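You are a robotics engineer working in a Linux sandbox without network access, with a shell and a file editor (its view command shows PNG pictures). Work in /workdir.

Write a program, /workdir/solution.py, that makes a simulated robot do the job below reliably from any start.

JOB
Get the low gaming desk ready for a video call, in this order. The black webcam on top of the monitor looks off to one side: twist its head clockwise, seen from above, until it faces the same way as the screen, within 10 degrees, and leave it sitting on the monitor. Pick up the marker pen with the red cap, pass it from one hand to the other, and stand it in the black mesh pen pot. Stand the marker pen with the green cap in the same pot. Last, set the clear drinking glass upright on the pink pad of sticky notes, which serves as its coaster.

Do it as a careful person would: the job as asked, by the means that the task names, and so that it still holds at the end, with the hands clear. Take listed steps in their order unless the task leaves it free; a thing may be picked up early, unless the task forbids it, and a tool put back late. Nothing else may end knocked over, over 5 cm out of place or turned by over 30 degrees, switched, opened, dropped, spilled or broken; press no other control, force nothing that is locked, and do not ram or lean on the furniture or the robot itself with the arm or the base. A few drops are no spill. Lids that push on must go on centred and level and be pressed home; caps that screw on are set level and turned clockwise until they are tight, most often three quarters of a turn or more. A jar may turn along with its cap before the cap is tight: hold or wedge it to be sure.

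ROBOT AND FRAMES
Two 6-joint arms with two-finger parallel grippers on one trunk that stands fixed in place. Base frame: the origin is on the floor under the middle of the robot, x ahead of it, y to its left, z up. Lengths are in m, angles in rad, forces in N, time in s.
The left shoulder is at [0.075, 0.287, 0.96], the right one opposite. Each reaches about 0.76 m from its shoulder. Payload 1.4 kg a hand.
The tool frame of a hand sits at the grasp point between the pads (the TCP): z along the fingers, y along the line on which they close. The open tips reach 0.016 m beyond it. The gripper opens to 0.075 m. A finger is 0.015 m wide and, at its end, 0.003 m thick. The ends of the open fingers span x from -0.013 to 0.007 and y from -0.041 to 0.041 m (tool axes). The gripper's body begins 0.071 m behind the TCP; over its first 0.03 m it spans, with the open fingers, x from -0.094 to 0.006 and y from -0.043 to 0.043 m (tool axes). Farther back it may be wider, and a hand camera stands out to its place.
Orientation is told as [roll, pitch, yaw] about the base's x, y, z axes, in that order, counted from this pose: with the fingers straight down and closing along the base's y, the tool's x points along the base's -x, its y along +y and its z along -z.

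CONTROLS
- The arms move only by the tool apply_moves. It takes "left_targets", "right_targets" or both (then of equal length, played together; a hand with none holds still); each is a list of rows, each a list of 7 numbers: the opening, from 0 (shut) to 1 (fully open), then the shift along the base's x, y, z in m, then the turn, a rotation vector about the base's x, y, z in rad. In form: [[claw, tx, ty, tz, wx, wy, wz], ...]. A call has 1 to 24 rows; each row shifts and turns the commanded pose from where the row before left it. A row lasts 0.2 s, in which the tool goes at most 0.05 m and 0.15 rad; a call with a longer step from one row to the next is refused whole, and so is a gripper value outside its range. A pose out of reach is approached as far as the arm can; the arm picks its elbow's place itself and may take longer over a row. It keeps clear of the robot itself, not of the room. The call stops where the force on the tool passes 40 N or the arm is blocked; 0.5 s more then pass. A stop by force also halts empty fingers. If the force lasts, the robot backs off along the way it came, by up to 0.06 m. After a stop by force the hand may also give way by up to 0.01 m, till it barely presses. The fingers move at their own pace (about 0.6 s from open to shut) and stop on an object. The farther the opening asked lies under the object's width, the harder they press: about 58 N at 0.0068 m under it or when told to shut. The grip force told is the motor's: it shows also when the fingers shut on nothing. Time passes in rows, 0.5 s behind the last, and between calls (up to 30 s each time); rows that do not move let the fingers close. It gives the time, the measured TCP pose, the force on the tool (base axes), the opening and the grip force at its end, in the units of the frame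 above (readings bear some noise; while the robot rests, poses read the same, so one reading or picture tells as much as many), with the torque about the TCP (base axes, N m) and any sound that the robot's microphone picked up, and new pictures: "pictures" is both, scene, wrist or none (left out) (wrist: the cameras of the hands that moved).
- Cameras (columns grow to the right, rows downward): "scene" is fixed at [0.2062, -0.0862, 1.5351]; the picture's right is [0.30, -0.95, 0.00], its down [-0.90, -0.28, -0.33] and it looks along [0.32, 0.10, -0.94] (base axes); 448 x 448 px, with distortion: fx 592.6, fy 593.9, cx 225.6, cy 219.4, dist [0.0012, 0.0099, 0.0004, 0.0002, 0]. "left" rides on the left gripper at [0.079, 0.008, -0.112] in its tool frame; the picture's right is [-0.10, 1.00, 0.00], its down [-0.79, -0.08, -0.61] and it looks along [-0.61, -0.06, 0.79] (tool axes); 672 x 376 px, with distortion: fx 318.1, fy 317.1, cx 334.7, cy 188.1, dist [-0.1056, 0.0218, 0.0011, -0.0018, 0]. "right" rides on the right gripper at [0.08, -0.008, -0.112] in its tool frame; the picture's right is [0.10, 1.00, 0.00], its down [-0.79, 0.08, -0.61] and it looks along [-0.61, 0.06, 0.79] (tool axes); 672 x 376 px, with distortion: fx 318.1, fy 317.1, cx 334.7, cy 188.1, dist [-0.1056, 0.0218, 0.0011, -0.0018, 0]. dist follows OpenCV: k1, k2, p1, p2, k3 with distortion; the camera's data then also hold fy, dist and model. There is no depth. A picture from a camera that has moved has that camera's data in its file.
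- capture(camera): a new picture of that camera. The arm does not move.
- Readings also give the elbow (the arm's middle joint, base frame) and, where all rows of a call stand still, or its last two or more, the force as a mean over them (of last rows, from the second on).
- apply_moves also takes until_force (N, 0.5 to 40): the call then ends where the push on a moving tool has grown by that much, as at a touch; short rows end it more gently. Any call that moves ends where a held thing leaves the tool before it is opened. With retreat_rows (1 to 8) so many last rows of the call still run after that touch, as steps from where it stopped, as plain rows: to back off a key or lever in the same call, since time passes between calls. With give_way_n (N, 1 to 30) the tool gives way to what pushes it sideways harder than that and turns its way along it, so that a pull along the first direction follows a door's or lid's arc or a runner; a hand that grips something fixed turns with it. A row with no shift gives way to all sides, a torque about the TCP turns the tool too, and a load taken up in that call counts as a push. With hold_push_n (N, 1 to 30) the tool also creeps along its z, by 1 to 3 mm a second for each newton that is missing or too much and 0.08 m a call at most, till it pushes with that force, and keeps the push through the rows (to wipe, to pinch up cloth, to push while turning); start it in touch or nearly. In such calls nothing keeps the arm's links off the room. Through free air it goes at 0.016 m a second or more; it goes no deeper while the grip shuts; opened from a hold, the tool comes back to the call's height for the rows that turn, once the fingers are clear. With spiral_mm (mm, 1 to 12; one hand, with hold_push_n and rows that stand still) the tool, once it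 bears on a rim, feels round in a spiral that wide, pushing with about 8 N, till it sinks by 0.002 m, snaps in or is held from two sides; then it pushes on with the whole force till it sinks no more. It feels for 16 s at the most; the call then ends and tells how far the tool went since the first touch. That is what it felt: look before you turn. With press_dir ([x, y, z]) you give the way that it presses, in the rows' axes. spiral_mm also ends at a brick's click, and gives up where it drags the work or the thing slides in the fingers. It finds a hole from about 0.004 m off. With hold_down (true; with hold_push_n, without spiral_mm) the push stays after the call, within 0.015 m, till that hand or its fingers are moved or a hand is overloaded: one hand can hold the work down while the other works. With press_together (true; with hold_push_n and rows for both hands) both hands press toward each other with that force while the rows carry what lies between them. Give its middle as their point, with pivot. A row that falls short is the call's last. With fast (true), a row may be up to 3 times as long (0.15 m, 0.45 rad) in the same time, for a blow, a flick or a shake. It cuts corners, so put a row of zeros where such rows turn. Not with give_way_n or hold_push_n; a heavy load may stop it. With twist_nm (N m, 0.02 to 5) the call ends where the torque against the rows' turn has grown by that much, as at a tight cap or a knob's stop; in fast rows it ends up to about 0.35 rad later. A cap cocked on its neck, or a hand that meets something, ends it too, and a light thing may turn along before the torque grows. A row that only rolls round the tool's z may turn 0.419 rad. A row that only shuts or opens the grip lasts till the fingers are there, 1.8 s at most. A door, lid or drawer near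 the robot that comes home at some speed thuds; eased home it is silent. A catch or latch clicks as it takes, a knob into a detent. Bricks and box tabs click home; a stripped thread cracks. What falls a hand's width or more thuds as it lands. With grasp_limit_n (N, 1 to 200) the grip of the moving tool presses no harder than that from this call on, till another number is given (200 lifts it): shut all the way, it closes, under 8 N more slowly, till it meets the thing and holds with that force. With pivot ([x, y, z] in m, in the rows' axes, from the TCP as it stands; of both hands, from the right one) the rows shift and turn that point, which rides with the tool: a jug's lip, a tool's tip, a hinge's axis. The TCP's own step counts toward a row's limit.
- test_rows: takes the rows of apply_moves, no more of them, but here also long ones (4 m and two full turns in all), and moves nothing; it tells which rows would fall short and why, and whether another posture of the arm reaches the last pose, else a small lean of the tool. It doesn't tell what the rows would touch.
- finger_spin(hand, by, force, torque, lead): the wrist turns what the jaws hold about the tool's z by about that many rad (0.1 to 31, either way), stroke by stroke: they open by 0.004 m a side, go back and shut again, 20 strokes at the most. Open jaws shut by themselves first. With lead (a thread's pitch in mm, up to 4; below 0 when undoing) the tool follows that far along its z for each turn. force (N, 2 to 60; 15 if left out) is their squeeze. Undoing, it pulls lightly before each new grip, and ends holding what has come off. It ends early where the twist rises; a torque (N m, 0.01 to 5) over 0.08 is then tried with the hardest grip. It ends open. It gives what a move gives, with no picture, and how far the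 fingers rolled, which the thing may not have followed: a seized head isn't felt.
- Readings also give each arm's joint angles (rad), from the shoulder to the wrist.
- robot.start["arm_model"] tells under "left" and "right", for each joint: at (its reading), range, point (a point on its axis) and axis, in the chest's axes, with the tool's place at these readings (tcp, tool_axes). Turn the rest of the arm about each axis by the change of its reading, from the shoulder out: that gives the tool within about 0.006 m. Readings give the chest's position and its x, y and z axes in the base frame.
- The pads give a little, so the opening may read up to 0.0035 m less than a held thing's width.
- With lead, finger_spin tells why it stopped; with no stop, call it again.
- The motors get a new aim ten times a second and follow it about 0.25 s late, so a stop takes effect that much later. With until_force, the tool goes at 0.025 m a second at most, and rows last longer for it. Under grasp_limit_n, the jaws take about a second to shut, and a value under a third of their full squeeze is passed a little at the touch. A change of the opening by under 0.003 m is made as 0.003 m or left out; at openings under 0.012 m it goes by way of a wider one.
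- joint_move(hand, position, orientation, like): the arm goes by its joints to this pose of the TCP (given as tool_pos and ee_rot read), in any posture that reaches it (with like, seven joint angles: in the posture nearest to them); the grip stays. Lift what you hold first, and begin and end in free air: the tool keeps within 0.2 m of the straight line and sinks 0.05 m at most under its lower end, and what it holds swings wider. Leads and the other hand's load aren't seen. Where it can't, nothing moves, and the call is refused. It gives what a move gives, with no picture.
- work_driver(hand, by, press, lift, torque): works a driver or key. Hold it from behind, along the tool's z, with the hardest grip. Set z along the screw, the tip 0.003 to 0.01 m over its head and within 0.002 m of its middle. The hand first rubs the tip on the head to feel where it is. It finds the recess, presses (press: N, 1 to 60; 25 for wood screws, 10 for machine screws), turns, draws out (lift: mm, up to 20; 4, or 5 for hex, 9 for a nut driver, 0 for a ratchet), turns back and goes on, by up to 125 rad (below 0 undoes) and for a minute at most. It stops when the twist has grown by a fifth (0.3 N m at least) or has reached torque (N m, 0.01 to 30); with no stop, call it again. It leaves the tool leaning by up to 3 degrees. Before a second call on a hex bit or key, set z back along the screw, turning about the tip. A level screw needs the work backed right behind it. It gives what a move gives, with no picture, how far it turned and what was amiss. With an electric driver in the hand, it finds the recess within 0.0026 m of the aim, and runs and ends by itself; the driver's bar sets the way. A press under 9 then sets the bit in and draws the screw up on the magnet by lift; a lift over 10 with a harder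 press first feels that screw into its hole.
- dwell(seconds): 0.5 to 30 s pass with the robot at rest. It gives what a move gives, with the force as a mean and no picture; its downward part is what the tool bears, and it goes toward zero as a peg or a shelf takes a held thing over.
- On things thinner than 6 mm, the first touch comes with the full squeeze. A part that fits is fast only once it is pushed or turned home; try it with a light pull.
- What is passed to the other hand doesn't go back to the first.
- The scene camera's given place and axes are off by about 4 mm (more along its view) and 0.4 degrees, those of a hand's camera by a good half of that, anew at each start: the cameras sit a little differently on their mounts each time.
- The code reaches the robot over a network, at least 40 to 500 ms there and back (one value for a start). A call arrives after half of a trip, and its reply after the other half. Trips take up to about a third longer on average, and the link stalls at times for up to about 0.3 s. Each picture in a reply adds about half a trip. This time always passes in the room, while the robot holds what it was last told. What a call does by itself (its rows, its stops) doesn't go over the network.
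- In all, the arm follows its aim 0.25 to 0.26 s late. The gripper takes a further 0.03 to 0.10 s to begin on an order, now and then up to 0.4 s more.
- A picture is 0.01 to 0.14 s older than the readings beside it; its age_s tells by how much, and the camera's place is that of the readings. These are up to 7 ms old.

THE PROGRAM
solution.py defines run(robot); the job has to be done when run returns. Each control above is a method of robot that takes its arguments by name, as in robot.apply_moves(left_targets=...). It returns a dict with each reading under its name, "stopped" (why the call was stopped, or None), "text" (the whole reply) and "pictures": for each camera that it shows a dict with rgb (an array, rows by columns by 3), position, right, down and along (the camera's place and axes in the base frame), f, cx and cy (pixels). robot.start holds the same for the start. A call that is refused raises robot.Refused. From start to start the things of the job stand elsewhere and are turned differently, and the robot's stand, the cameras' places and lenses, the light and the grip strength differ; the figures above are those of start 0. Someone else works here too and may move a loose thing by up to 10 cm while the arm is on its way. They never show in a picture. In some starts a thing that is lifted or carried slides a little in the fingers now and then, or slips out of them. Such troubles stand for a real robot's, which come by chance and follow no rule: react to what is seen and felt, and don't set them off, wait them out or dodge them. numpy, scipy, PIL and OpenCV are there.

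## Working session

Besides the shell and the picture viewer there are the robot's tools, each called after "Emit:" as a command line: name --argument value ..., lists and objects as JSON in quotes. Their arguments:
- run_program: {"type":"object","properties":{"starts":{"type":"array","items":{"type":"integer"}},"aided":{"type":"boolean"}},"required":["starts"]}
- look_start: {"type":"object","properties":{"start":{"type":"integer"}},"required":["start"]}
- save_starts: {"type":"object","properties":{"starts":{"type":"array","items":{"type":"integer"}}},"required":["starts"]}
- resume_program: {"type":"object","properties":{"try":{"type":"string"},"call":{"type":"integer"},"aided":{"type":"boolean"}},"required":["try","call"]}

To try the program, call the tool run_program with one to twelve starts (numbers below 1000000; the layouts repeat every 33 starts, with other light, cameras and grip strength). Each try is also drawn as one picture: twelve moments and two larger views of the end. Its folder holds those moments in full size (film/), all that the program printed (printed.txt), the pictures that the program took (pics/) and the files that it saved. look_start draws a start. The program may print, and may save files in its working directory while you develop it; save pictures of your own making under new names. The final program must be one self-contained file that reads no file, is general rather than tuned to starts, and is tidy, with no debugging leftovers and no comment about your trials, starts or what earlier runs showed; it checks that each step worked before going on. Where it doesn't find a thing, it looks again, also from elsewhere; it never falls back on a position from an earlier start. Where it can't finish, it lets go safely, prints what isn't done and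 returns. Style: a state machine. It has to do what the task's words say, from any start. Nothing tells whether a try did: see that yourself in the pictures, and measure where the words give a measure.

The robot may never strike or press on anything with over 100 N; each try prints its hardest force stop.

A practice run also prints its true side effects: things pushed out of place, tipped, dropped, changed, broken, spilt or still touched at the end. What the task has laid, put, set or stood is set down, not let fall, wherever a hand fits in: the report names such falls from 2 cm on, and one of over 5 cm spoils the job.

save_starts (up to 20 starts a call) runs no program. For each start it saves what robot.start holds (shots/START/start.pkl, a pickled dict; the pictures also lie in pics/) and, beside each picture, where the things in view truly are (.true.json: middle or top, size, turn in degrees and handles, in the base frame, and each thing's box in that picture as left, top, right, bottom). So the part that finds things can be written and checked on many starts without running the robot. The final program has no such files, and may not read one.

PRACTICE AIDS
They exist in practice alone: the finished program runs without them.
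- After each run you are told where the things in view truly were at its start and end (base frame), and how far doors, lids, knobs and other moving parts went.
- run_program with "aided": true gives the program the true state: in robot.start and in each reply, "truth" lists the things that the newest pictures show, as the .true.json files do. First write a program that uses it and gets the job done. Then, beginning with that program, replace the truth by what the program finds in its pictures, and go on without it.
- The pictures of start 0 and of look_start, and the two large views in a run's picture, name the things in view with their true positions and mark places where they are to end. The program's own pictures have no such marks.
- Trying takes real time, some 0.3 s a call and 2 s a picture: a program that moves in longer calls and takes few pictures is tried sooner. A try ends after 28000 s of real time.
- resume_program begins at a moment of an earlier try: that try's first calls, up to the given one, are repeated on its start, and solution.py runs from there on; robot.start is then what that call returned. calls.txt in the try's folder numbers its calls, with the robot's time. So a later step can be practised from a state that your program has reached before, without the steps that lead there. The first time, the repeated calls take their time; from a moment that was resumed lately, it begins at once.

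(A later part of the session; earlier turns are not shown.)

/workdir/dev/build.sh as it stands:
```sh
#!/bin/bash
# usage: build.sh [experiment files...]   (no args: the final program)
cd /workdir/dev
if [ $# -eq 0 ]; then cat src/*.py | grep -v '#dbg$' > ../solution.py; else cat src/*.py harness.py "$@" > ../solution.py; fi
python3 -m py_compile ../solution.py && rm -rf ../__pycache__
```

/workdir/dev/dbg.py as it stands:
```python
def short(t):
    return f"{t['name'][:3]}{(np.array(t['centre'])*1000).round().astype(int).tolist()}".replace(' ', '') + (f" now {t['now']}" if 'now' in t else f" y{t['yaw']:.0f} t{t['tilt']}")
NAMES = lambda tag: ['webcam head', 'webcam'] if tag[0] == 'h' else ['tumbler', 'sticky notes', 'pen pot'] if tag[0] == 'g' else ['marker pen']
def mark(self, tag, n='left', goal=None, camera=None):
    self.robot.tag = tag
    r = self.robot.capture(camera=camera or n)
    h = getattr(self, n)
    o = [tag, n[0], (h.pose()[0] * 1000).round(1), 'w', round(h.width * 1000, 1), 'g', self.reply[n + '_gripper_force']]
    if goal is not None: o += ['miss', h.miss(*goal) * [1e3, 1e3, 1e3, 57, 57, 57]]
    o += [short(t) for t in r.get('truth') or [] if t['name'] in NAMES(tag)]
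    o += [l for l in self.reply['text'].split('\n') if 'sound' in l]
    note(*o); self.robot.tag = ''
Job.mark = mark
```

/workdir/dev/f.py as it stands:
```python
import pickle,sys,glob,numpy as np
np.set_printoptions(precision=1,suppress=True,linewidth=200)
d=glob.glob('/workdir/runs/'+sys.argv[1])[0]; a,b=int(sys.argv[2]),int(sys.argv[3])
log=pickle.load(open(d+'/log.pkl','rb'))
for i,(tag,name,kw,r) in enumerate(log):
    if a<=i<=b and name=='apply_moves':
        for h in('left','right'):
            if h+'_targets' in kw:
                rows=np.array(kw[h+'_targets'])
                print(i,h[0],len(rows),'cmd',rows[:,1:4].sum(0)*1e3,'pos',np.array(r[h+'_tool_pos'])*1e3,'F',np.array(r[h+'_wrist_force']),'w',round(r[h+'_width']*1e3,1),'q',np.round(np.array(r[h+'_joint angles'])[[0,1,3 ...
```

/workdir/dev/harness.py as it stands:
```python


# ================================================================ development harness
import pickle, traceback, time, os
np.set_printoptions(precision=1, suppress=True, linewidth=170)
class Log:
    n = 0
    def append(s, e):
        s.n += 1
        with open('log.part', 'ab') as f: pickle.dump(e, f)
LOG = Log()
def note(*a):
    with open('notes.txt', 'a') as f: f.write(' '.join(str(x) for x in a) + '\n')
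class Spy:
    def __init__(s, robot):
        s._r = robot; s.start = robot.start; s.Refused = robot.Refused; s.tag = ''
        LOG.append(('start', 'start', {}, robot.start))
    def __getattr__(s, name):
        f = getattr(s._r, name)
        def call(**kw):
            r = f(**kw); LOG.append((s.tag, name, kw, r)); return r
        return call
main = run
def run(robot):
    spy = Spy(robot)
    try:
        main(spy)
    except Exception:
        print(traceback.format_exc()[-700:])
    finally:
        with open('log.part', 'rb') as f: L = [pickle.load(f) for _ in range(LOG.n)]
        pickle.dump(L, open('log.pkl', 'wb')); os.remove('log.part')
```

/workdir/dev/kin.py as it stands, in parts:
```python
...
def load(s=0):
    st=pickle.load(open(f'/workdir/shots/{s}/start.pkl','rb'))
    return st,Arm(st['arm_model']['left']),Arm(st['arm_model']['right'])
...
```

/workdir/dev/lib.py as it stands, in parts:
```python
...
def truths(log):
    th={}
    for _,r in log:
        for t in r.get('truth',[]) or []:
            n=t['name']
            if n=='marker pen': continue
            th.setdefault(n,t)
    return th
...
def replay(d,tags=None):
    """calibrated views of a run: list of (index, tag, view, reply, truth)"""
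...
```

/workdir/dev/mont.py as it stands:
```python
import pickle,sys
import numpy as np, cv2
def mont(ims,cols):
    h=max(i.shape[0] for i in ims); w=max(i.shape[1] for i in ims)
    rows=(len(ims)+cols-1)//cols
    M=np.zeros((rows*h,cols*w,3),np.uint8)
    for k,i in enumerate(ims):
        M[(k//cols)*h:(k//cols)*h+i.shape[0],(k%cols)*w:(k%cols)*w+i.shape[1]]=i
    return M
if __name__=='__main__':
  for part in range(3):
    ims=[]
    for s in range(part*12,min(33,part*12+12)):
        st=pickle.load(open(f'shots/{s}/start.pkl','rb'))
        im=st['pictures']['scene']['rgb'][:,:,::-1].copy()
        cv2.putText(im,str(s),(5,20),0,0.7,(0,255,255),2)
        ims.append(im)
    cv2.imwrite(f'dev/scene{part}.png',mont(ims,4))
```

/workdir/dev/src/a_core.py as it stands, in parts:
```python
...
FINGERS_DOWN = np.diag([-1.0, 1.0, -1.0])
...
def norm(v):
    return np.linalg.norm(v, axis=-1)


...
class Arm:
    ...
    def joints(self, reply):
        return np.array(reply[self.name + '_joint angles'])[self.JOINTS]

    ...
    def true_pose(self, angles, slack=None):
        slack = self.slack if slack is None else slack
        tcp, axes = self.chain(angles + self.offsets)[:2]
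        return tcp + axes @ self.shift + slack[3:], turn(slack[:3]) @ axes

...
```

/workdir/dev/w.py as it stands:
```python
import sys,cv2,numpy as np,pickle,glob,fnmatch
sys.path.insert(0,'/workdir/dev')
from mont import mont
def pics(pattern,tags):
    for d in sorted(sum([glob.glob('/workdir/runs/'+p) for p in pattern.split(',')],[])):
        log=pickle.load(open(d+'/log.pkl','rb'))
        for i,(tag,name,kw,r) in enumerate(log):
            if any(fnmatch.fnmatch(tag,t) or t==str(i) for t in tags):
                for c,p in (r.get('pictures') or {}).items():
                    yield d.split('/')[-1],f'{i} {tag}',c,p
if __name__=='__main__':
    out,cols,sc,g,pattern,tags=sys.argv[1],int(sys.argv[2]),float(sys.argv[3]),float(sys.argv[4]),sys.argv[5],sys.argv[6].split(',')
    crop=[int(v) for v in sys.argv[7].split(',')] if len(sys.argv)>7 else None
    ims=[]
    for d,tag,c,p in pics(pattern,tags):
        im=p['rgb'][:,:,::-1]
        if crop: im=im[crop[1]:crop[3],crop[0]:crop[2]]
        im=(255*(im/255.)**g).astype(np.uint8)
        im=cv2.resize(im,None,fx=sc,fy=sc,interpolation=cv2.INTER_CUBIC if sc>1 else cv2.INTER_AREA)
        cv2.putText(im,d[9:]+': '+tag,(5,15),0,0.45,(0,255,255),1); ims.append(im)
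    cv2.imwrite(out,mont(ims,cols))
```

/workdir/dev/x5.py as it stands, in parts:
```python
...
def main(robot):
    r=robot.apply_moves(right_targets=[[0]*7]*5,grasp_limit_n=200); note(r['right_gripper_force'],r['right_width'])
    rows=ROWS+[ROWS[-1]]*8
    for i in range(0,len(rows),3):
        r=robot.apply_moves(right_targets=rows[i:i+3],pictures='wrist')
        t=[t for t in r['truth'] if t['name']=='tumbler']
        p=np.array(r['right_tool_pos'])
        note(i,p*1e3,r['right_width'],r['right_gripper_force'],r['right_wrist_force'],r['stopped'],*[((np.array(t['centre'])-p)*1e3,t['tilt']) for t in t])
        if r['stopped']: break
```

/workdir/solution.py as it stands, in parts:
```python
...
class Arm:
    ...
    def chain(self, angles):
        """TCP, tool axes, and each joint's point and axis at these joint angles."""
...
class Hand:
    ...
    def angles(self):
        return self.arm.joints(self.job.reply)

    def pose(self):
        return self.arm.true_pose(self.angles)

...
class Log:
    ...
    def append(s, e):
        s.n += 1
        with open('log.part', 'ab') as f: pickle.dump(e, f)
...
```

```bash
cd /workdir/dev; python3 - <<'E'
import pickle,numpy as np
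np.set_printoptions(precision=3,suppress=True,linewidth=170)
L=pickle.load(open('/workdir/runs/020_start24/log.pkl','rb'))
k=[i for i,e in enumerate(L) if e[0]=='gat']; print(k)
for i in range(k[-2]-30,k[-2]+1):
    t,n,kw,r=L[i]
    if n=='capture': print(i,t,kw,[(x['name'],x['centre'],x['tilt']) for x in r['truth'] if x['name'] in('pen pot',)])
print(sum(e[1]=='test_rows' for e in L))
E
grep -n "^way\|^check\|^in r" ../runs/020_start24/notes.txt | cut -c1-200; python3 f.py 020_start24 535 575 | cut -c1-190
```

```text
[231, 283, 334, 517, 560, 594]
531 grest {'camera': 'left'} [('pen pot', [0.352, -0.05, 0.357], 0)]
534 gout {'camera': 'left'} [('pen pot', [0.352, -0.05, 0.357], 0)]
537  {'camera': 'left'} [('pen pot', [0.352, -0.05, 0.357], 0)]
540  {'camera': 'left'} [('pen pot', [0.352, -0.05, 0.357], 0)]
544  {'camera': 'right'} [('pen pot', [0.352, -0.05, 0.357], 0)]
547  {'camera': 'right'} [('pen pot', [0.352, -0.05, 0.357], 0)]
548 gfound {'camera': 'right'} [('pen pot', [0.352, -0.05, 0.357], 0)]
554  {'camera': 'right'} [('pen pot', [0.354, -0.041, 0.363], 9)]
560 gat {'camera': 'right'} [('pen pot', [0.39, -0.04, 0.371], 37)]
231
24:way [-15.  17.  12.  -6.] room [53.6, 16.4, 15.1, 15.7, 10.8, 8.5]
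27:way [-15.  17.  12.  -6.] room [53.6, 16.4, 15.1, 15.7, 10.8, 8.5]
28:in r [304.  -61.3 431. ] w 19.1 g 31.1 miss [ 2.   2.2  0.2  0.3 -0.4 -0.2] mar[341,-52,382] y168 t73 mar[367,90,409] y-90 t0
30:check [330.6 -64.4 407.9] 0.55 [ 314.6  -63.7  383.1 -318.2  149.1  936.2] 0.84 1.0
31:checked r [291.3 -58.5 577.3] w 74.9 g 0.1 mar[336,-51,378] y167 t69 mar[367,90,409] y-90 t0
44:way [ 0. 11. 20. 12.] room [24.9, 12.2, 8.9, 6.8, 6.5, 6.5]
47:way [ 0. 11. 20. 12.] room [24.9, 12.2, 8.9, 6.8, 6.5, 6.5]
48:in r [323.4 -52.  435.2] w 19.1 g 31.4 miss [ 1.2 -0.4 -0.8 -0.1 -0.1 -0.3] mar[336,-51,378] y167 t69 mar[357,-36,384] y-175 t79
50:check [330.1 -65.1 407.9] 0.56 [ 325.   -45.   382.4 -360.   106.3  926.9] 0.65 1.0
51:checked r [291.8 -61.8 577.4] w 74.9 g 0.0 mar[346,-53,374] y172 t58 mar[344,-32,378] y173 t69
536 l 10 cmd [  4.  -31.7 156.3] pos [351.   48.5 648. ] F [-3.8  2.6  2.4] w 74.9 q [0.63, 1.175, 1.424, 0.642, 1.545, 0.667] 
539 l 11 cmd [-49.7  47.1 -67.3] pos [303.9  95.2 580.8] F [1.  0.2 2. ] w 74.9 q [0.712, 1.129, 2.065, -0.286, 1.587, -0.035] 
541 l 10 cmd [ 56.3 211.7  81.3] pos [351.6 309.8 654.8] F [ 0.4  0.  -3.7] w 74.9 q [-0.042, 0.798, 2.379, -0.319, 1.429, -0.51] 
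543 r 9 cmd [-47.8 146.8 -26.6] pos [ 334.3 -147.   627.4] F [-2.9 -1.7  2.8] w 74.9 q [0.44, 1.03, 1.916, 0.187, 1.529, 0.337] 
546 r 11 cmd [-46.3 -61.3 -60. ] pos [ 289.6 -205.5  566.4] F [0.8 0.6 2.3] w 74.9 q [0.422, 1.208, 2.4, -0.784, 1.503, -0.45] 
549 r 7 cmd [ 93.8 -85.9  86.5] pos [ 373.4 -290.   648.1] F [ 0.   1.5 -4.3] w 74.9 q [0.026, 0.846, 2.396, -0.501, 1.417, -0.581] 
552 r 14 cmd [ -24.5  307.6 -172.6] pos [357.3  17.5 484.3] F [-2.2 -2.6  3.3] w 15.8 q [0.808, 1.583, 1.452, -0.346, 1.529, -0.056] 
553 r 6 cmd [ -1.9  -5.5 -61.4] pos [364.1  24.1 429.6] F [-3.2 -1.9  6.9] w 15.8 q [0.803, 1.817, 1.152, -0.29, 1.513, -0.063] 
555 r 5 cmd [ -1.6   6.7 -14.5] pos [372.2  36.6 420.8] F [-2.7 -3.1  8.7] w 15.8 q [0.812, 1.881, 1.042, -0.279, 1.525, -0.054] 
556 r 4 cmd [  4.8  -1.6 -13. ] pos [380.8  40.5 415.3] F [-2.4 -1.6 11.5] w 16.5 q [0.808, 1.936, 0.92, -0.204, 1.536, -0.059] 
557 r 6 cmd [ -0.9   8.8 -11.8] pos [387.6  43.7 412.2] F [-1.  -2.9 16. ] w 17.2 q [0.808, 1.984, 0.796, -0.113, 1.55, -0.061] 
558 r 7 cmd [-10.2  -7.2  -7.9] pos [386.4  44.8 411.3] F [ 5.4  1.7 10.9] w 17.2 q [0.81, 1.983, 0.813, -0.138, 1.548, -0.056] 
559 r 6 cmd [-2.1 -3.2 -3.9] pos [385.5  44.1 411.1] F [ 2.3  1.2 15.1] w 17.5 q [0.812, 1.974, 0.843, -0.171, 1.55, -0.061] 
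561 r 3 cmd [0. 0. 0.] pos [384.3  44.5 411. ] F [ 1.2 -0.2 15.9] w 16.2 q [0.813, 1.974, 0.841, -0.166, 1.546, -0.059] 
566 r 3 cmd [0. 0. 0.] pos [387.1  50.4 411.9] F [ 1.4  1.3 12.8] w 27.1 q [0.817, 1.979, 0.841, -0.202, 1.545, -0.061] 
567 r 19 cmd [  31.3 -304.2  282.7] pos [ 370.9 -292.7  651. ] F [ 0.7  1.4 -3.8] w 27.1 q [0.014, 0.833, 2.417, -0.515, 1.407, -0.588] 
568 l 3 cmd [0. 0. 0.] pos [353.4 310.  655.9] F [ 0.2 -0.6 -1.5] w 74.9 q [-0.042, 0.794, 2.375, -0.319, 1.428, -0.51] 
570 l 11 cmd [ -10.  -260.1  -14. ] pos [347.6  50.5 647.1] F [-3.1  2.7  2.7] w 74.9 q [0.632, 1.166, 1.45, 0.623, 1.543, 0.658] 
573 l 11 cmd [-48.1  49.8 -68.1] pos [301.2  96.2 579.4] F [ 0.9 -0.9  0.3] w 74.9 q [0.714, 1.134, 2.073, -0.3, 1.587, -0.035] 
575 l 10 cmd [ 59.7 210.   82. ] pos [351.5 308.9 654.3] F [-2.  -1.7 -0.9] w 74.9 q [-0.038, 0.799, 2.375, -0.316, 1.429, -0.508] 
```

```bash
cd /workdir/dev; python3 w.py a.png 2 0.9 0.7 020_start24 547,554,560,231
```

```text
(no output)
```

View /workdir/dev/a.png

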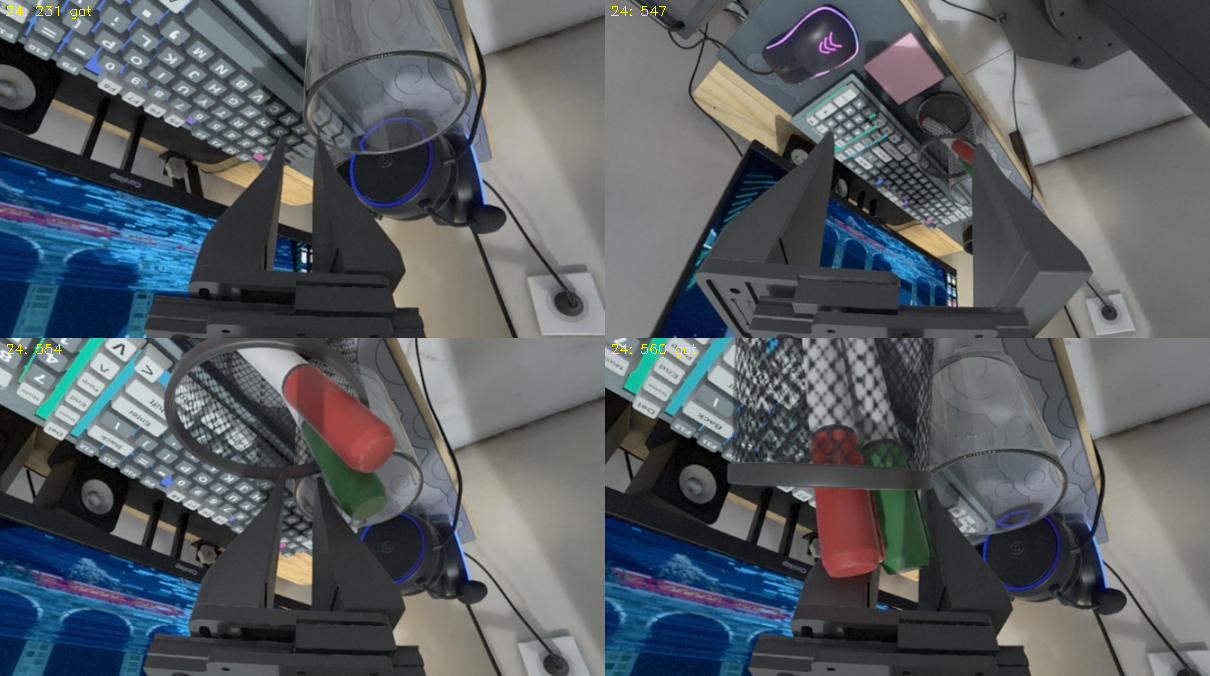

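```bash
cd /workdir/dev; cat > t12.py <<'E'
exec(open('lib.py').read())
L=pickle.load(open('/workdir/runs/020_start24/log.pkl','rb'))
out,arms,cal=replay('020_start24',['gfound','gat'])
print({k:np.degrees(a.offsets) for k,a in arms.items()})
for i in (548,554,560):
    print(i,[(x['name'][:3],x['centre'],x['yaw'],x['tilt']) for x in L[i][3]['truth'] if x['name'] in('pen pot','marker pen','tumbler')])
a=arms['right']
q=a.joints(L[549][3]); 
for i in (552,553,555,556,557):
    p,R=a.true_pose(a.joints(L[i][3]),np.zeros(6)); print(i,p*1e3,np.degrees(Rotation.from_matrix(R@FINGERS_DOWN.T).as_euler('xyz')),'cam',(p+R@[.08,-.008,-.112])*1e3)
print(np.round(np.array(L[552][2]['right_targets'])[:,1:],3).tolist())
print(L[553][3]['text'][-300:])
E
python3 t12.py; python3 w.py a.png 1 1.6 0.6 020_start24 554
```

```text
{'left': array([ 2. , -0.1,  1. , -2.1, -1.7,  0.5]), 'right': array([-2.8,  0.3,  0.5,  6.6, -0.6,  2.7])}
548 [('mar', [0.346, -0.053, 0.374], 172.0, 58), ('pen', [0.352, -0.05, 0.357], -90.0, 0), ('mar', [0.344, -0.032, 0.378], 173.0, 68), ('tum', [0.357, 0.044, 0.354], -90.0, 0)]
554 [('mar', [0.349, -0.04, 0.38], 150.0, 63), ('pen', [0.354, -0.041, 0.363], -96.0, 9), ('mar', [0.351, -0.019, 0.381], 144.0, 75), ('tum', [0.357, 0.044, 0.354], -90.0, 0)]
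560 [('mar', [0.393, -0.037, 0.388], 110.0, 94), ('pen', [0.39, -0.04, 0.371], -56.0, 37), ('mar', [0.386, -0.02, 0.383], 100.0, 100), ('tum', [0.366, 0.048, 0.355], -73.0, 0)]
552 [345.  -20.2 477.2] [  2.8 -18.6  44. ] cam [ 274.2 -107.1  557.4]
553 [351.9 -13.3 422.6] [  3.6 -19.2  44.1] cam [ 281.8 -102.1  501.4]
555 [360.6  -2.  412.4] [  3.  -21.1  44.1] cam [287.8 -91.9 487.5]
556 [369.2   1.  406.1] [  2.3 -20.7  44.1] cam [295.9 -87.6 482.2]
557 [376.6   4.7 403.7] [  1.5 -19.8  44.3] cam [303.1 -82.1 481.8]
[[-0.014, -0.002, -0.028, -0.023, 0.036, 0.003], [0.0, 0.021, -0.007, 0.01, 0.001, 0.017], [-0.0, 0.031, -0.011, 0.015, 0.002, 0.025], [-0.001, 0.031, -0.011, 0.014, 0.003, 0.025], [-0.003, 0.03, -0.011, 0.009, 0.014, 0.025], [-0.002, 0.03, -0.011, 0.01, 0.008, 0.025], [-0.001, 0.03, -0.01, 0.011, 0.003, 0.025], [-0.001, 0.029, -0.01, 0.01, 0.003, 0.025], [-0.001, 0.029, -0.01, 0.009, 0.003, 0.025], [-0.001, 0.029, -0.01, 0.008, 0.003, 0.025], [-0.001, 0.028, -0.01, 0.008, 0.003, 0.025], [-0.001, 0.02, -0.016, 0.005, 0.002, 0.018], [0.003, 0.003, -0.018, 0.012, -0.012, 0.0], [0.0, 0.0, -0.01, -0.0, 0.0, 0.0]]
right_gripper_force: 0.0
right_joint angles: [0.803, 1.817, 0.0, 1.152, -0.29, 1.513, -0.063]
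right_elbow: [0.2522, -0.101, 0.895]
right joints allow a turn about the tool's z of: [2.094, -1.92]
chest position: [-0.0001, 0.0001, 0.9599]
chest axes: [[1.0, 0.0, 0.0], [0.0, 1.0, 0.0], [0.0, 0.0, 1.0]]
```

View /workdir/dev/a.png

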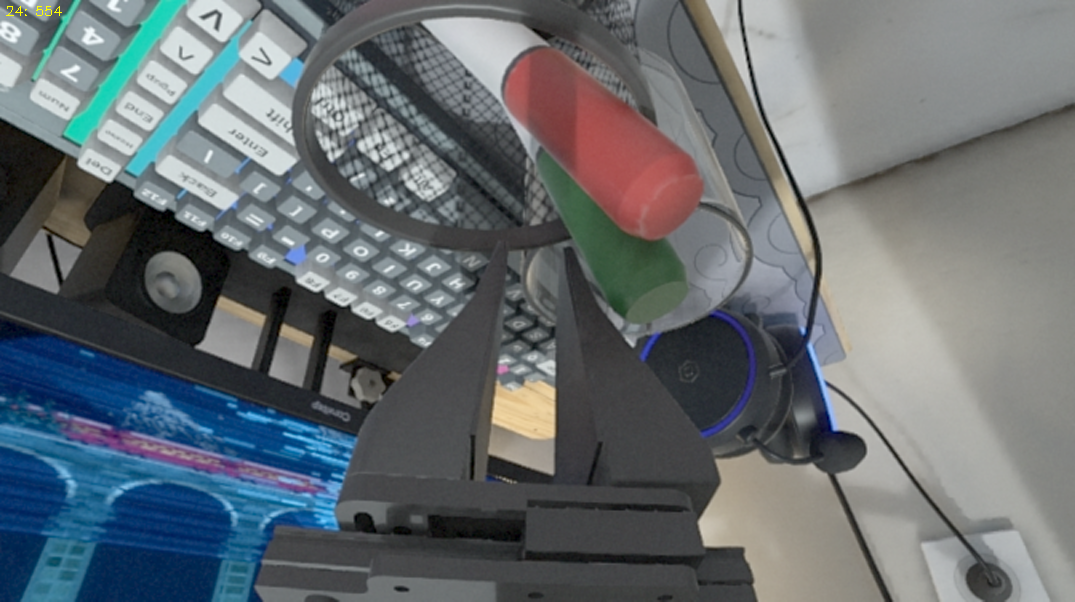

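```bash
cd /workdir/dev; cat > rp.py <<'E'
"""replays a logged run with that run's own program; HOOK(job, index, name) is called after each call"""
import sys,pickle,numpy as np
def rerun(d,hook,upto=10**9):
    L=pickle.load(open(f'/workdir/runs/{d}/log.pkl','rb'))
    src=open(f'/workdir/runs/{d}/solution.py').read().split('# ================================================================ development harness')[0]
    G={'note':lambda *a:None}; exec(compile(src,'sol','exec'),G); G['Job'].mark=lambda *a,**k:None
    G['LOG']=type('L',(),{'n':0})
    class Done(Exception): pass
    class R:
        class Refused(Exception): pass
        def __init__(s): s.i=0; s.start=L[0][3]
        def __getattr__(s,name):
            def call(**kw):
                hook(G,J[0],s.i)
                s.i+=1
                while L[s.i][0]: s.i+=1
                if s.i>upto: raise Done
                assert L[s.i][1]==name,(s.i,L[s.i][1],name); return L[s.i][3]
            return call
    J=[]; init=G['Job'].__init__
    def init2(self,robot): J.append(self); init(self,robot)
    G['Job'].__init__=init2
    try: G['run'](R())
    except Done: pass
    return G,J[0]
E
cat > t13.py <<'E'
from rp import *
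np.set_printoptions(precision=1,suppress=True,linewidth=200)
def hook(G,j,i):
    if 222<=i<=231 or 547<=i<=555:
        h=j.right; print(i,'pose',h.pose()[0]*1e3,'slack',h.arm.slack*[57,57,57,1e3,1e3,1e3],'up',h.lead_up/h.USUAL_LEAD,'dn',h.lead_down/h.USUAL_LEAD,'room',round(1e3*room(h.arm,h.angles),1),h.angles.round(2).tolist())
def room(a,q):
    x,_,z=(np.linspace(*a.chain(q)[2][2:4],20)-a.chest).T
    return np.hypot(np.maximum(x-0.158,0),np.maximum(np.abs(z+0.118)-0.022,0)).min()
rerun('020_start24',hook,556)
E
python3 t13.py
```

```text
222 pose [ 349.9 -289.9  661.1] slack [ 0.  -0.   0.2  0.2  0.9 -0.3] up [0.3 0.5 0.2 0.6 0.3 1.1] dn [-1.4 -1.3 -0.6 -0.2 -0.7 -0.5] room 165.7 [0.06, 0.77, 2.39, -0.45, 1.41, -0.55]
223 pose [359.5  34.2 501.2] slack [ 0.  -0.   0.2  0.2  0.9 -0.3] up [0.3 0.9 0.2 0.6 0.3 1.1] dn [-1.4 -1.3 -0.2 -0.6 -0.7 -0.5] room 108.8 [0.88, 1.54, 1.41, -0.38, 1.55, 0.0]
224 pose [357.8  29.3 437.4] slack [ 0.  -0.   0.2  0.2  0.9 -0.3] up [0.3 0.9 0.2 0.4 0.2 0.4] dn [-1.  -1.3 -0.2 -0.6 -0.7 -0.5] room 87.7 [0.87, 1.79, 1.14, -0.36, 1.56, 0.01]
225 pose [356.7  26.8 437.9] slack [-0.1 -0.   0.  -0.5 -1.   0.8] up [0.3 0.9 0.2 0.4 0.2 0.4] dn [-1.  -1.3 -0.2 -0.6 -0.7 -0.5] room 87.7 [0.87, 1.79, 1.14, -0.36, 1.56, 0.01]
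226 pose [358.9  36.9 424.5] slack [-0.1 -0.   0.  -0.5 -1.   0.8] up [0.2 0.9 0.2 0.9 0.2 0.4] dn [-1.  -1.3 -0.4 -0.6 -0.8 -0.7] room 76.4 [0.88, 1.87, 1.01, -0.3, 1.56, 0.01]
227 pose [364.1  39.7 412. ] slack [-0.1 -0.   0.  -0.5 -1.   0.8] up [0.2 0.7 0.2 0.9 0.2 0.4] dn [-0.5 -1.3 -0.2 -0.6 -0.8 -0.6] room 70.9 [0.88, 1.95, 0.87, -0.24, 1.55, 0.01]
228 pose [382.8  62.6 419.6] slack [-0.1 -0.   0.  -0.5 -1.   0.8] up [0.2 2.2 0.2 1.3 0.2 0.6] dn [-0.5 -1.3 -0.2 -0.6 -0.8 -0.6] room 66.8 [0.88, 2.0, 0.71, -0.18, 1.56, 0.01]
229 pose [377.7  58.1 415.5] slack [-0.1 -0.   0.  -0.5 -1.   0.8] up [0.2 2.2 0.2 1.5 0.2 0.6] dn [-0.5 -1.3 -0.9 -0.6 -0.5 -0.6] room 66.5 [0.88, 2.0, 0.72, -0.17, 1.55, 0.01]
230 pose [380.8  61.6 418.7] slack [-0.1 -0.   0.  -0.5 -1.   0.8] up [0.2 2.2 0.2 1.  0.2 0.4] dn [-0.9 -1.3 -0.6 -0.6 -0.5 -0.6] room 66.2 [0.89, 2.0, 0.7, -0.16, 1.56, 0.01]
pick_glass: the glass is not in the right hand
pick_glass: the glass is not in the right hand
pick_glass: the glass is not in the right hand
pick_glass: the right hand was stopped (right hand out of reach, approached as far as the arm can)
547 pose [ 261.3 -226.8  567.2] slack [ 0.  -0.1  0.1  1.9  1.2  0.2] up [2.2 0.2 2.  2.2 0.4 2.2] dn [-0.2 -2.2 -2.2 -0.2 -1.6 -0.2] room 94.6 [0.42, 1.21, 2.4, -0.78, 1.5, -0.45]
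549 pose [ 339.3 -301.7  644.2] slack [ 0.  -0.1  0.1  1.9  1.2  0.2] up [2.2 0.2 2.  2.2 0.4 2.2] dn [-0.2 -2.2 -2.1 -0.2 -1.7 -0.2] room 156.1 [0.03, 0.85, 2.4, -0.5, 1.42, -0.58]
550 pose [ 339.3 -301.7  644.2] slack [ 0.  -0.1  0.1  1.9  1.2  0.2] up [2.2 0.2 2.  2.2 0.4 2.2] dn [-0.2 -2.2 -2.1 -0.2 -1.7 -0.2] room 156.1 [0.03, 0.85, 2.4, -0.5, 1.42, -0.58]
551 pose [ 339.3 -301.7  644.2] slack [ 0.  -0.1  0.1  1.9  1.2  0.2] up [2.2 0.2 2.  2.2 0.4 2.2] dn [-0.2 -2.2 -2.1 -0.2 -1.7 -0.2] room 156.1 [0.03, 0.85, 2.4, -0.5, 1.42, -0.58]
552 pose [348.  -19.8 478.4] slack [ 0.  -0.1  0.1  1.9  1.2  0.2] up [2.2 0.2 2.  2.2 0.4 2.2] dn [-0.2 -2.2 -1.8 -0.2 -1.7 -0.2] room 117.7 [0.81, 1.58, 1.45, -0.35, 1.53, -0.06]
553 pose [354.9 -12.8 423.6] slack [ 0.  -0.1  0.1  1.9  1.2  0.2] up [2.2 0.2 2.  0.7 0.4 2.2] dn [-0.4 -2.2 -0.2 -0.2 -0.8 -0.8] room 98.9 [0.8, 1.82, 1.15, -0.29, 1.51, -0.06]
554 pose [353.7 -14.1 424.5] slack [-0.  -0.   0.   0.6 -0.   0.9] up [2.2 0.2 2.  0.7 0.4 2.2] dn [-0.4 -2.2 -0.2 -0.2 -0.8 -0.8] room 98.9 [0.8, 1.82, 1.15, -0.29, 1.51, -0.06]
555 pose [362.5  -2.8 414.3] slack [-0.  -0.   0.   0.6 -0.   0.9] up [1.8 0.2 2.  2.2 0.5 2.2] dn [-0.4 -2.2 -0.2 -0.2 -0.8 -0.8] room 90.0 [0.81, 1.88, 1.04, -0.28, 1.52, -0.05]
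```

```bash
cd /workdir/dev; cat > t14.py <<'E'
from rp import *
np.set_printoptions(precision=3,suppress=True,linewidth=200)
def hook(G,j,i):
    if 225<=i<=231:
        h=j.right; c=h.arm.chain(h.command)[0]; m=h.arm.chain(h.angles)[0]
        print(i,'cmd',h.command,(c*1e3).round(1),'| q',h.angles,(m*1e3).round(1))
G,j=rerun('020_start24',hook,232)
L=pickle.load(open('/workdir/runs/020_start24/log.pkl','rb'))
for i in range(226,231): r=L[i][3]; print(i,r['right_wrist_force'],r['right_elbow'],np.array(L[i][2]['right_targets'])[:,1:4].sum(0)*1e3, [k for k in r if k not in L[224][3]])
for i,e in enumerate(L):
    if 'out of reach' in e[3].get('text','') and e[1]=='apply_moves': print(i,e[3]['text'][-420:]); print(np.array(e[2]['right_targets'])[:,1:4].sum(0)*1e3,L[i-1][3]['right_tool_pos'],e[3]['right_tool_pos'],e[3]['right_joint angles'])
import glob
for d in sorted(glob.glob('/workdir/runs/0[12]*/log.pkl')):
    L=pickle.load(open(d,'rb'))
    for h in('left','right'):
        q=np.array([e[3][h+'_joint angles'] for e in L if h+'_joint angles' in e[3]])
        if q[:,1].max()>1.97: k=q[:,1].argmax(); print(d[14:-8],h,q[k])
E
python3 t14.py
```

```text
225 cmd [ 0.884  1.88   1.003 -0.297  1.55   0.006] [362.   74.7 430.6] | q [ 0.874  1.792  1.145 -0.36   1.557  0.01 ] [364.3  68.1 447.9]
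226 cmd [ 0.88   1.956  0.87  -0.238  1.551  0.006] [367.4  77.4 419.1] | q [ 0.885  1.871  1.007 -0.305  1.555  0.01 ] [365.5  78.4 434.9]
227 cmd [ 0.885  2.046  0.705 -0.165  1.557  0.012] [369.6  83.4 408.2] | q [ 0.88   1.95   0.869 -0.244  1.553  0.009] [370.6  81.2 422.6]
228 cmd [ 0.883  2.058  0.705 -0.161  1.55   0.013] [364.8  77.3 402. ] | q [ 0.885  1.998  0.707 -0.176  1.557  0.009] [387.4 104.6 432.1]
229 cmd [ 0.883  2.058  0.7   -0.16   1.557  0.013] [367.   78.1 403.1] | q [ 0.885  2.002  0.716 -0.173  1.553  0.01 ] [382.7  99.9 427.5]
230 cmd [ 0.883  2.058  0.7   -0.16   1.557  0.013] [367.   78.1 403.1] | q [ 0.887  2.     0.703 -0.164  1.559  0.012] [385.4 103.5 430.9]
pick_glass: the glass is not in the right hand
226 [-3.4, -5.2, 8.3] [0.2319, -0.0892, 0.8818] [  0.428  12.035 -12.265] []
227 [-5.8, -4.6, 8.2] [0.2292, -0.0949, 0.8629] [  5.415   2.761 -11.526] []
228 [-5.4, -8.4, 14.7] [0.225, -0.099, 0.851] [  2.181   5.975 -10.923] []
229 [-3.9, -4.9, 12.5] [0.2252, -0.0991, 0.8502] [-4.807 -6.103 -6.198] []
230 [-2.3, -3.1, 11.6] [0.2241, -0.0991, 0.8502] [2.224 0.796 1.117] []
376 rce: 0.0
right_joint angles: [0.894, 1.998, 0.0, 0.709, -0.171, 1.56, 0.016]
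right_elbow: [0.223, -0.0971, 0.85]
right hand out of reach, approached as far as the arm can: row 7 (row 7: the arm would meet the robot's body; short by 0.003 m and 0.0 rad)
right joints allow a turn about the tool's z of: [1.745, 0.0]
chest position: [-0.0001, 0.0001, 0.9599]
chest axes: [[1.0, 0.0, 0.0], [0.0, 1.0, 0.0], [0.0, 0.0, 1.0]]
[-1.993 -1.456 -1.984] [0.3857, 0.107, 0.4325] [0.3827, 0.1056, 0.4309] [0.894, 1.998, 0.0, 0.709, -0.171, 1.56, 0.016]
015_start10 right [ 0.89   2.044  0.     0.723 -0.03   1.763  0.565]
015_start2 right [ 0.845  2.023  0.     0.798 -0.056  1.927  0.834]
017_start3 right [ 0.648  1.991  0.     0.845  0.045  1.459 -0.119]
017_start5 right [ 0.864  2.025  0.     0.792 -0.148  1.716  0.422]
017_start6 right [ 0.806  2.021  0.     0.833 -0.29   1.789  0.511]
019_start15 right [ 0.901  2.025  0.     0.731 -0.07   1.728  0.414]
019_start18 right [ 0.888  2.018  0.     0.794 -0.262  1.588  0.019]
020_start21 right [ 0.892  2.014  0.     0.812 -0.202  1.71   0.335]
020_start24 right [ 0.824  2.025  0.     0.848 -0.175  1.627  0.195]
```

```bash
cd /workdir/dev; cat > t15.py <<'E'
import pickle,glob,numpy as np
np.set_printoptions(precision=3,suppress=True,linewidth=200)
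for d in ['015_start10','015_start2','017_start5','017_start6','019_start15','019_start18','020_start21','020_start24']:
    L=pickle.load(open(f'/workdir/runs/{d}/log.pkl','rb')); o=[]
    for e in L:
        r=e[3]
        if e[1]=='apply_moves' and 'right_targets' in e[2] and r['right_joint angles'][1]>1.93:
            u=np.array(r['right_elbow'])-r['right_tool_pos']; u/=np.linalg.norm(u)
            o.append(f"({r['right_joint angles'][0]:.2f},{r['right_joint angles'][1]:.3f}:{u@r['right_wrist_force']:.0f})")
    print(d,*o[:7],'...',*o[-9:] if d.endswith('24') else '')
print(np.array(L[0][3]['arm_model']['right']['range']).T)
print(np.array(L[0][3]['arm_model']['right']['point']))
E
python3 t15.py; python3 - <<'E'
import cv2,glob,numpy as np
fs=sorted(glob.glob('/workdir/runs/020_start24/pics/*scene.png')); print(fs[:3])
a=cv2.imread(fs[1]); b=cv2.imread(fs[0]); cv2.imwrite('/workdir/dev/a.png',cv2.resize((255*(np.hstack([a,b])/255)**0.6).astype(np.uint8),None,fx=1.4,fy=1.4,interpolation=cv2.INTER_CUBIC))
E
```

```text
015_start10 (0.90,1.955:11) (0.89,2.042:10) (0.89,2.044:2) (0.90,2.025:-1) ...
015_start2 (0.85,2.012:12) (0.85,2.016:6) (0.84,2.023:7) (0.84,2.019:-1) (0.85,2.002:-1) ...
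017_start5 (0.87,1.937:5) (0.87,2.019:6) (0.86,2.025:6) (0.87,2.014:-3) ...
017_start6 (0.81,1.937:6) (0.81,2.019:8) (0.81,2.021:-3) (0.81,2.019:1) (0.81,2.018:2) (0.80,2.002:-1) ...
019_start15 (0.90,1.934:7) (0.90,2.019:8) (0.90,2.025:-1) (0.90,2.011:1) ...
019_start18 (0.89,1.932:8) (0.89,2.014:7) (0.89,2.018:7) (0.89,2.018:6) (0.89,2.011:-4) ...
020_start21 (0.89,2.014:8) (0.89,2.014:4) (0.89,2.002:-6) ...
020_start24 (0.88,1.950:11) (0.89,1.998:18) (0.89,2.002:14) (0.89,2.000:12) (0.89,1.998:19) (0.89,2.000:13) (0.88,1.948:8) ... (0.81,1.983:8) (0.81,1.974:13) (0.81,1.974:14) (0.82,1.979:11) (0.82,1.983:18) (0.82,1.983:18) (0.82,1.993:20) (0.82,2.025:7) (0.82,2.025:6)
[[-2.583 -1.536  0.     0.035 -1.536  0.035 -2.059]
 [ 3.019  2.059  0.     3.054  1.536  3.107  2.059]]
[[ 0.06  -0.3   -0.041]
 [ 0.077 -0.29   0.   ]
 [ 0.077 -0.29   0.   ]
 [ 0.133 -0.258  0.256]
 [ 0.35  -0.131  0.244]
 [ 0.385 -0.111  0.17 ]
 [ 0.351 -0.13   0.135]]
['/workdir/runs/020_start24/pics/000_scene.png', '/workdir/runs/020_start24/pics/272_scene.png', '/workdir/runs/020_start24/pics/326_scene.png']
```

View /workdir/dev/a.png

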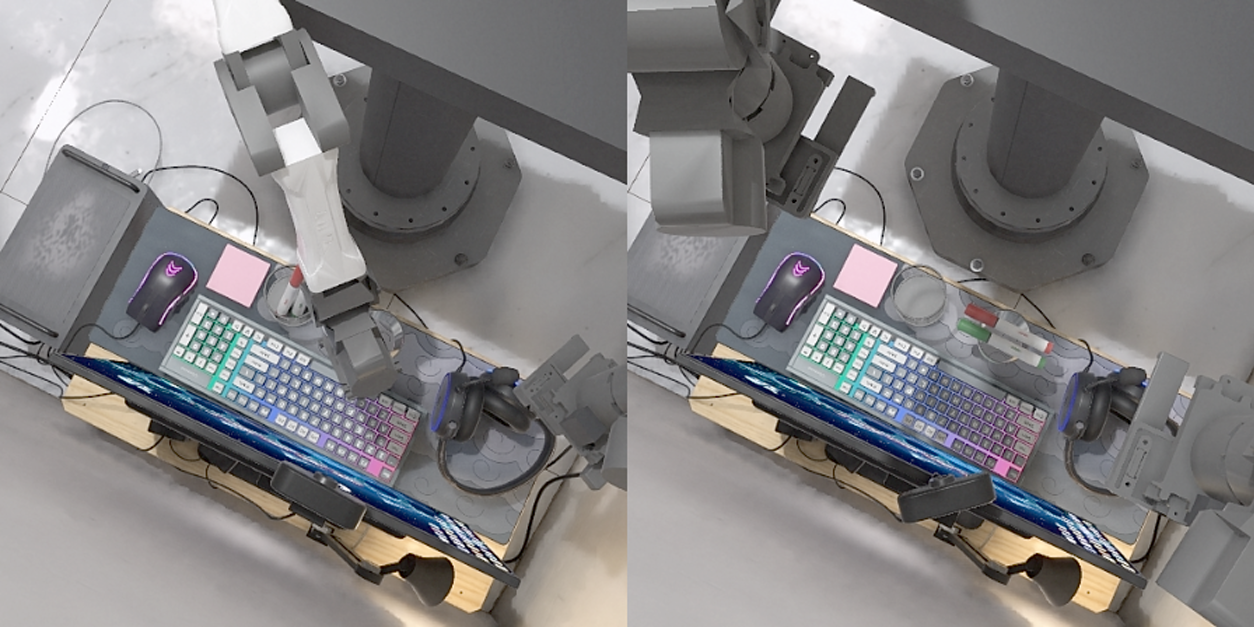

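```bash
cd /workdir/dev; cat > x6.py <<'E'
def main(robot):
    def show(t, r): print(t, r['right_tool_pos'], r['right_ee_rot'], r['clock'], [l[:150] for l in r['text'].split('\n') if 'reach' in l or 'stop' in l]); return r
    show('start', robot.start)
    show('up', robot.apply_moves(right_targets=[[1, 0.0, 0, 0.04, 0, 0, 0]] * 15))
    r = show('down', robot.apply_moves(right_targets=[[1, -0.0, 0, -0.04, 0, 0, 0]] * 8))
    r = show('down', robot.apply_moves(right_targets=[[1, 0.01, 0, -0.0, 0, 0, 0]] * 3))
    for k in range(2):
        r = show('joint', robot.joint_move(hand='right', position=r['right_tool_pos'], orientation=r['right_ee_rot'], like=r['right_joint angles']))
    print(r['text'][-200:])
    r = show('still', robot.apply_moves(right_targets=[[1, 0.0, 0, -0.0, 0, 0, 0]] * 2))
    r = show('joint', robot.joint_move(hand='right', position=[0.35, -0.25, 0.9], orientation=[0, 0, 0], like=r['right_joint angles']))
    r = show('z+.05', robot.apply_moves(right_targets=[[1, 0.0, 0, 0.025, 0, 0, 0]] * 2))
    r = show('z-.05', robot.apply_moves(right_targets=[[1, 0.0, 0, -0.025, 0, 0, 0]] * 2))
    r = show('body', robot.apply_moves(right_targets=[[1, -0.02, 0, 0, 0, 0, 0]] * 12))
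    r = show('back', robot.apply_moves(right_targets=[[1, 0.02, 0, 0, 0, 0, 0]] * 12))
E
./build.sh dbg.py x6.py
```

```text
(no output)
```

Emit:
run_program --starts '[24]' --aided true

```text
start 24: the program ran to its end; ended at 16 s after 11 calls; force stops 0; side effects: none; picture: runs/021_start24/film.png
truly, at the start (base frame, m): webcam head middle [0.563, 0.096, 0.739], turned to 40.0 degrees (shut -60.0, open 60.0); marker pen middle [0.343, 0.09, 0.409], turned -90.0 degrees; pen pot middle [0.352, -0.05, 0.357], turned -90.0 degrees; marker pen middle [0.367, 0.09, 0.409], turned -90.0 degrees; tumbler middle [0.355, 0.09, 0.354], turned -90.0 degrees; sticky notes middle [0.355, -0.145, 0.313], turned -90.0 degrees; webcam middle [0.569, 0.096, 0.695], turned -90.0 degrees
truly, at the end (base frame, m): webcam head middle [0.563, 0.096, 0.739], turned to 40.0 degrees (shut -60.0, open 60.0); marker pen middle [0.343, 0.09, 0.409], turned -90.0 degrees; pen pot middle [0.352, -0.05, 0.357], turned -90.0 degrees; marker pen middle [0.367, 0.09, 0.409], turned -90.0 degrees; tumbler middle [0.355, 0.09, 0.354], turned -90.0 degrees; sticky notes middle [0.355, -0.145, 0.313], turned -90.0 degrees; webcam middle [0.569, 0.096, 0.695], turned -90.0 degrees
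truly, parts that move: webcam head turns from -60 (shut) to 60 (open) degrees: 40 at the start, 40 to 40 on the way, 40 at the end; monitor screen turns from -4 (shut) to 15 (open) degrees: -0 at the start, -0 to -0 on the way, -0 at the end; decimal key slides from 0 (shut) to 4 (open) mm: -0 at the start, -0 to -0 on the way, -0 at the end; keypad zero key slides from 0 (shut) to 4 (open) mm: -0 at the start, -0 to -0 on the way, -0 at the end; forward arrow key slides from 0 (shut) to 4 (open) mm: -0 at the start, -0 to -0 on the way, -0 at the end; keypad enter key slides from 0 (shut) to 4 (open) mm: -0 at the start, -0 to -0 on the way, -0 at the end; down arrow key slides from 0 (shut) to 4 (open) mm: -0 at the start, -0 to -0 on the way, -0 at the end; keypad three key slides from 0 (shut) to 4 (open) mm: -0 at the start, -0 to -0 on the way, -0 at the end
start [0.3076, -0.1285, 0.9635] [0.011, -0.004, 0.0] 0.0 []
up [0.3202, -0.1207, 1.027] [0.054, -0.077, 0.0] 1.0 ['right hand out of reach, approached as far as the arm can: row 2 (row 2: joint 4 at its end (1 is at the shoulder); short by 0.015 m and 0.0 rad)']
down [0.3086, -0.1263, 0.7134] [0.019, -0.016, 0.002] 3.2 []
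down [0.3364, -0.1265, 0.7112] [0.016, -0.012, 0.0] 4.5 []
joint [0.337, -0.1259, 0.7117] [0.016, -0.014, 0.0] 5.3 []
joint [0.3366, -0.1259, 0.7117] [0.016, -0.012, 0.002] 6.2 []
nt angles: [0.494, 0.768, 0.0, 1.941, 0.414, 1.564, 0.492]
right_elbow: [0.239, -0.2039, 1.15]
chest position: [-0.0001, 0.0001, 0.9599]
chest axes: [[1.0, 0.0, 0.0], [0.0, 1.0, 0.0], [0.0, 0.0, 1.0]]
still [0.3366, -0.1259, 0.7117] [0.016, -0.012, 0.002] 7.2 []
joint [0.351, -0.2493, 0.9029] [0.004, -0.016, -0.005] 8.3 []
z+.05 [0.3486, -0.2491, 0.9464] [-0.002, 0.01, -0.005] 9.4 []
z-.05 [0.3513, -0.2489, 0.9054] [0.003, -0.019, -0.005] 10.4 []
body [0.1922, -0.2494, 0.9016] [0.002, 0.002, -0.004] 12.9 ["right hand out of reach, approached as far as the arm can: row 9 (row 9: the arm would meet the robot's body; short by 0.02 m and 0.0 rad)"]
back [0.4313, -0.2498, 0.9016] [0.002, -0.01, 0.003] 16.1 []
```

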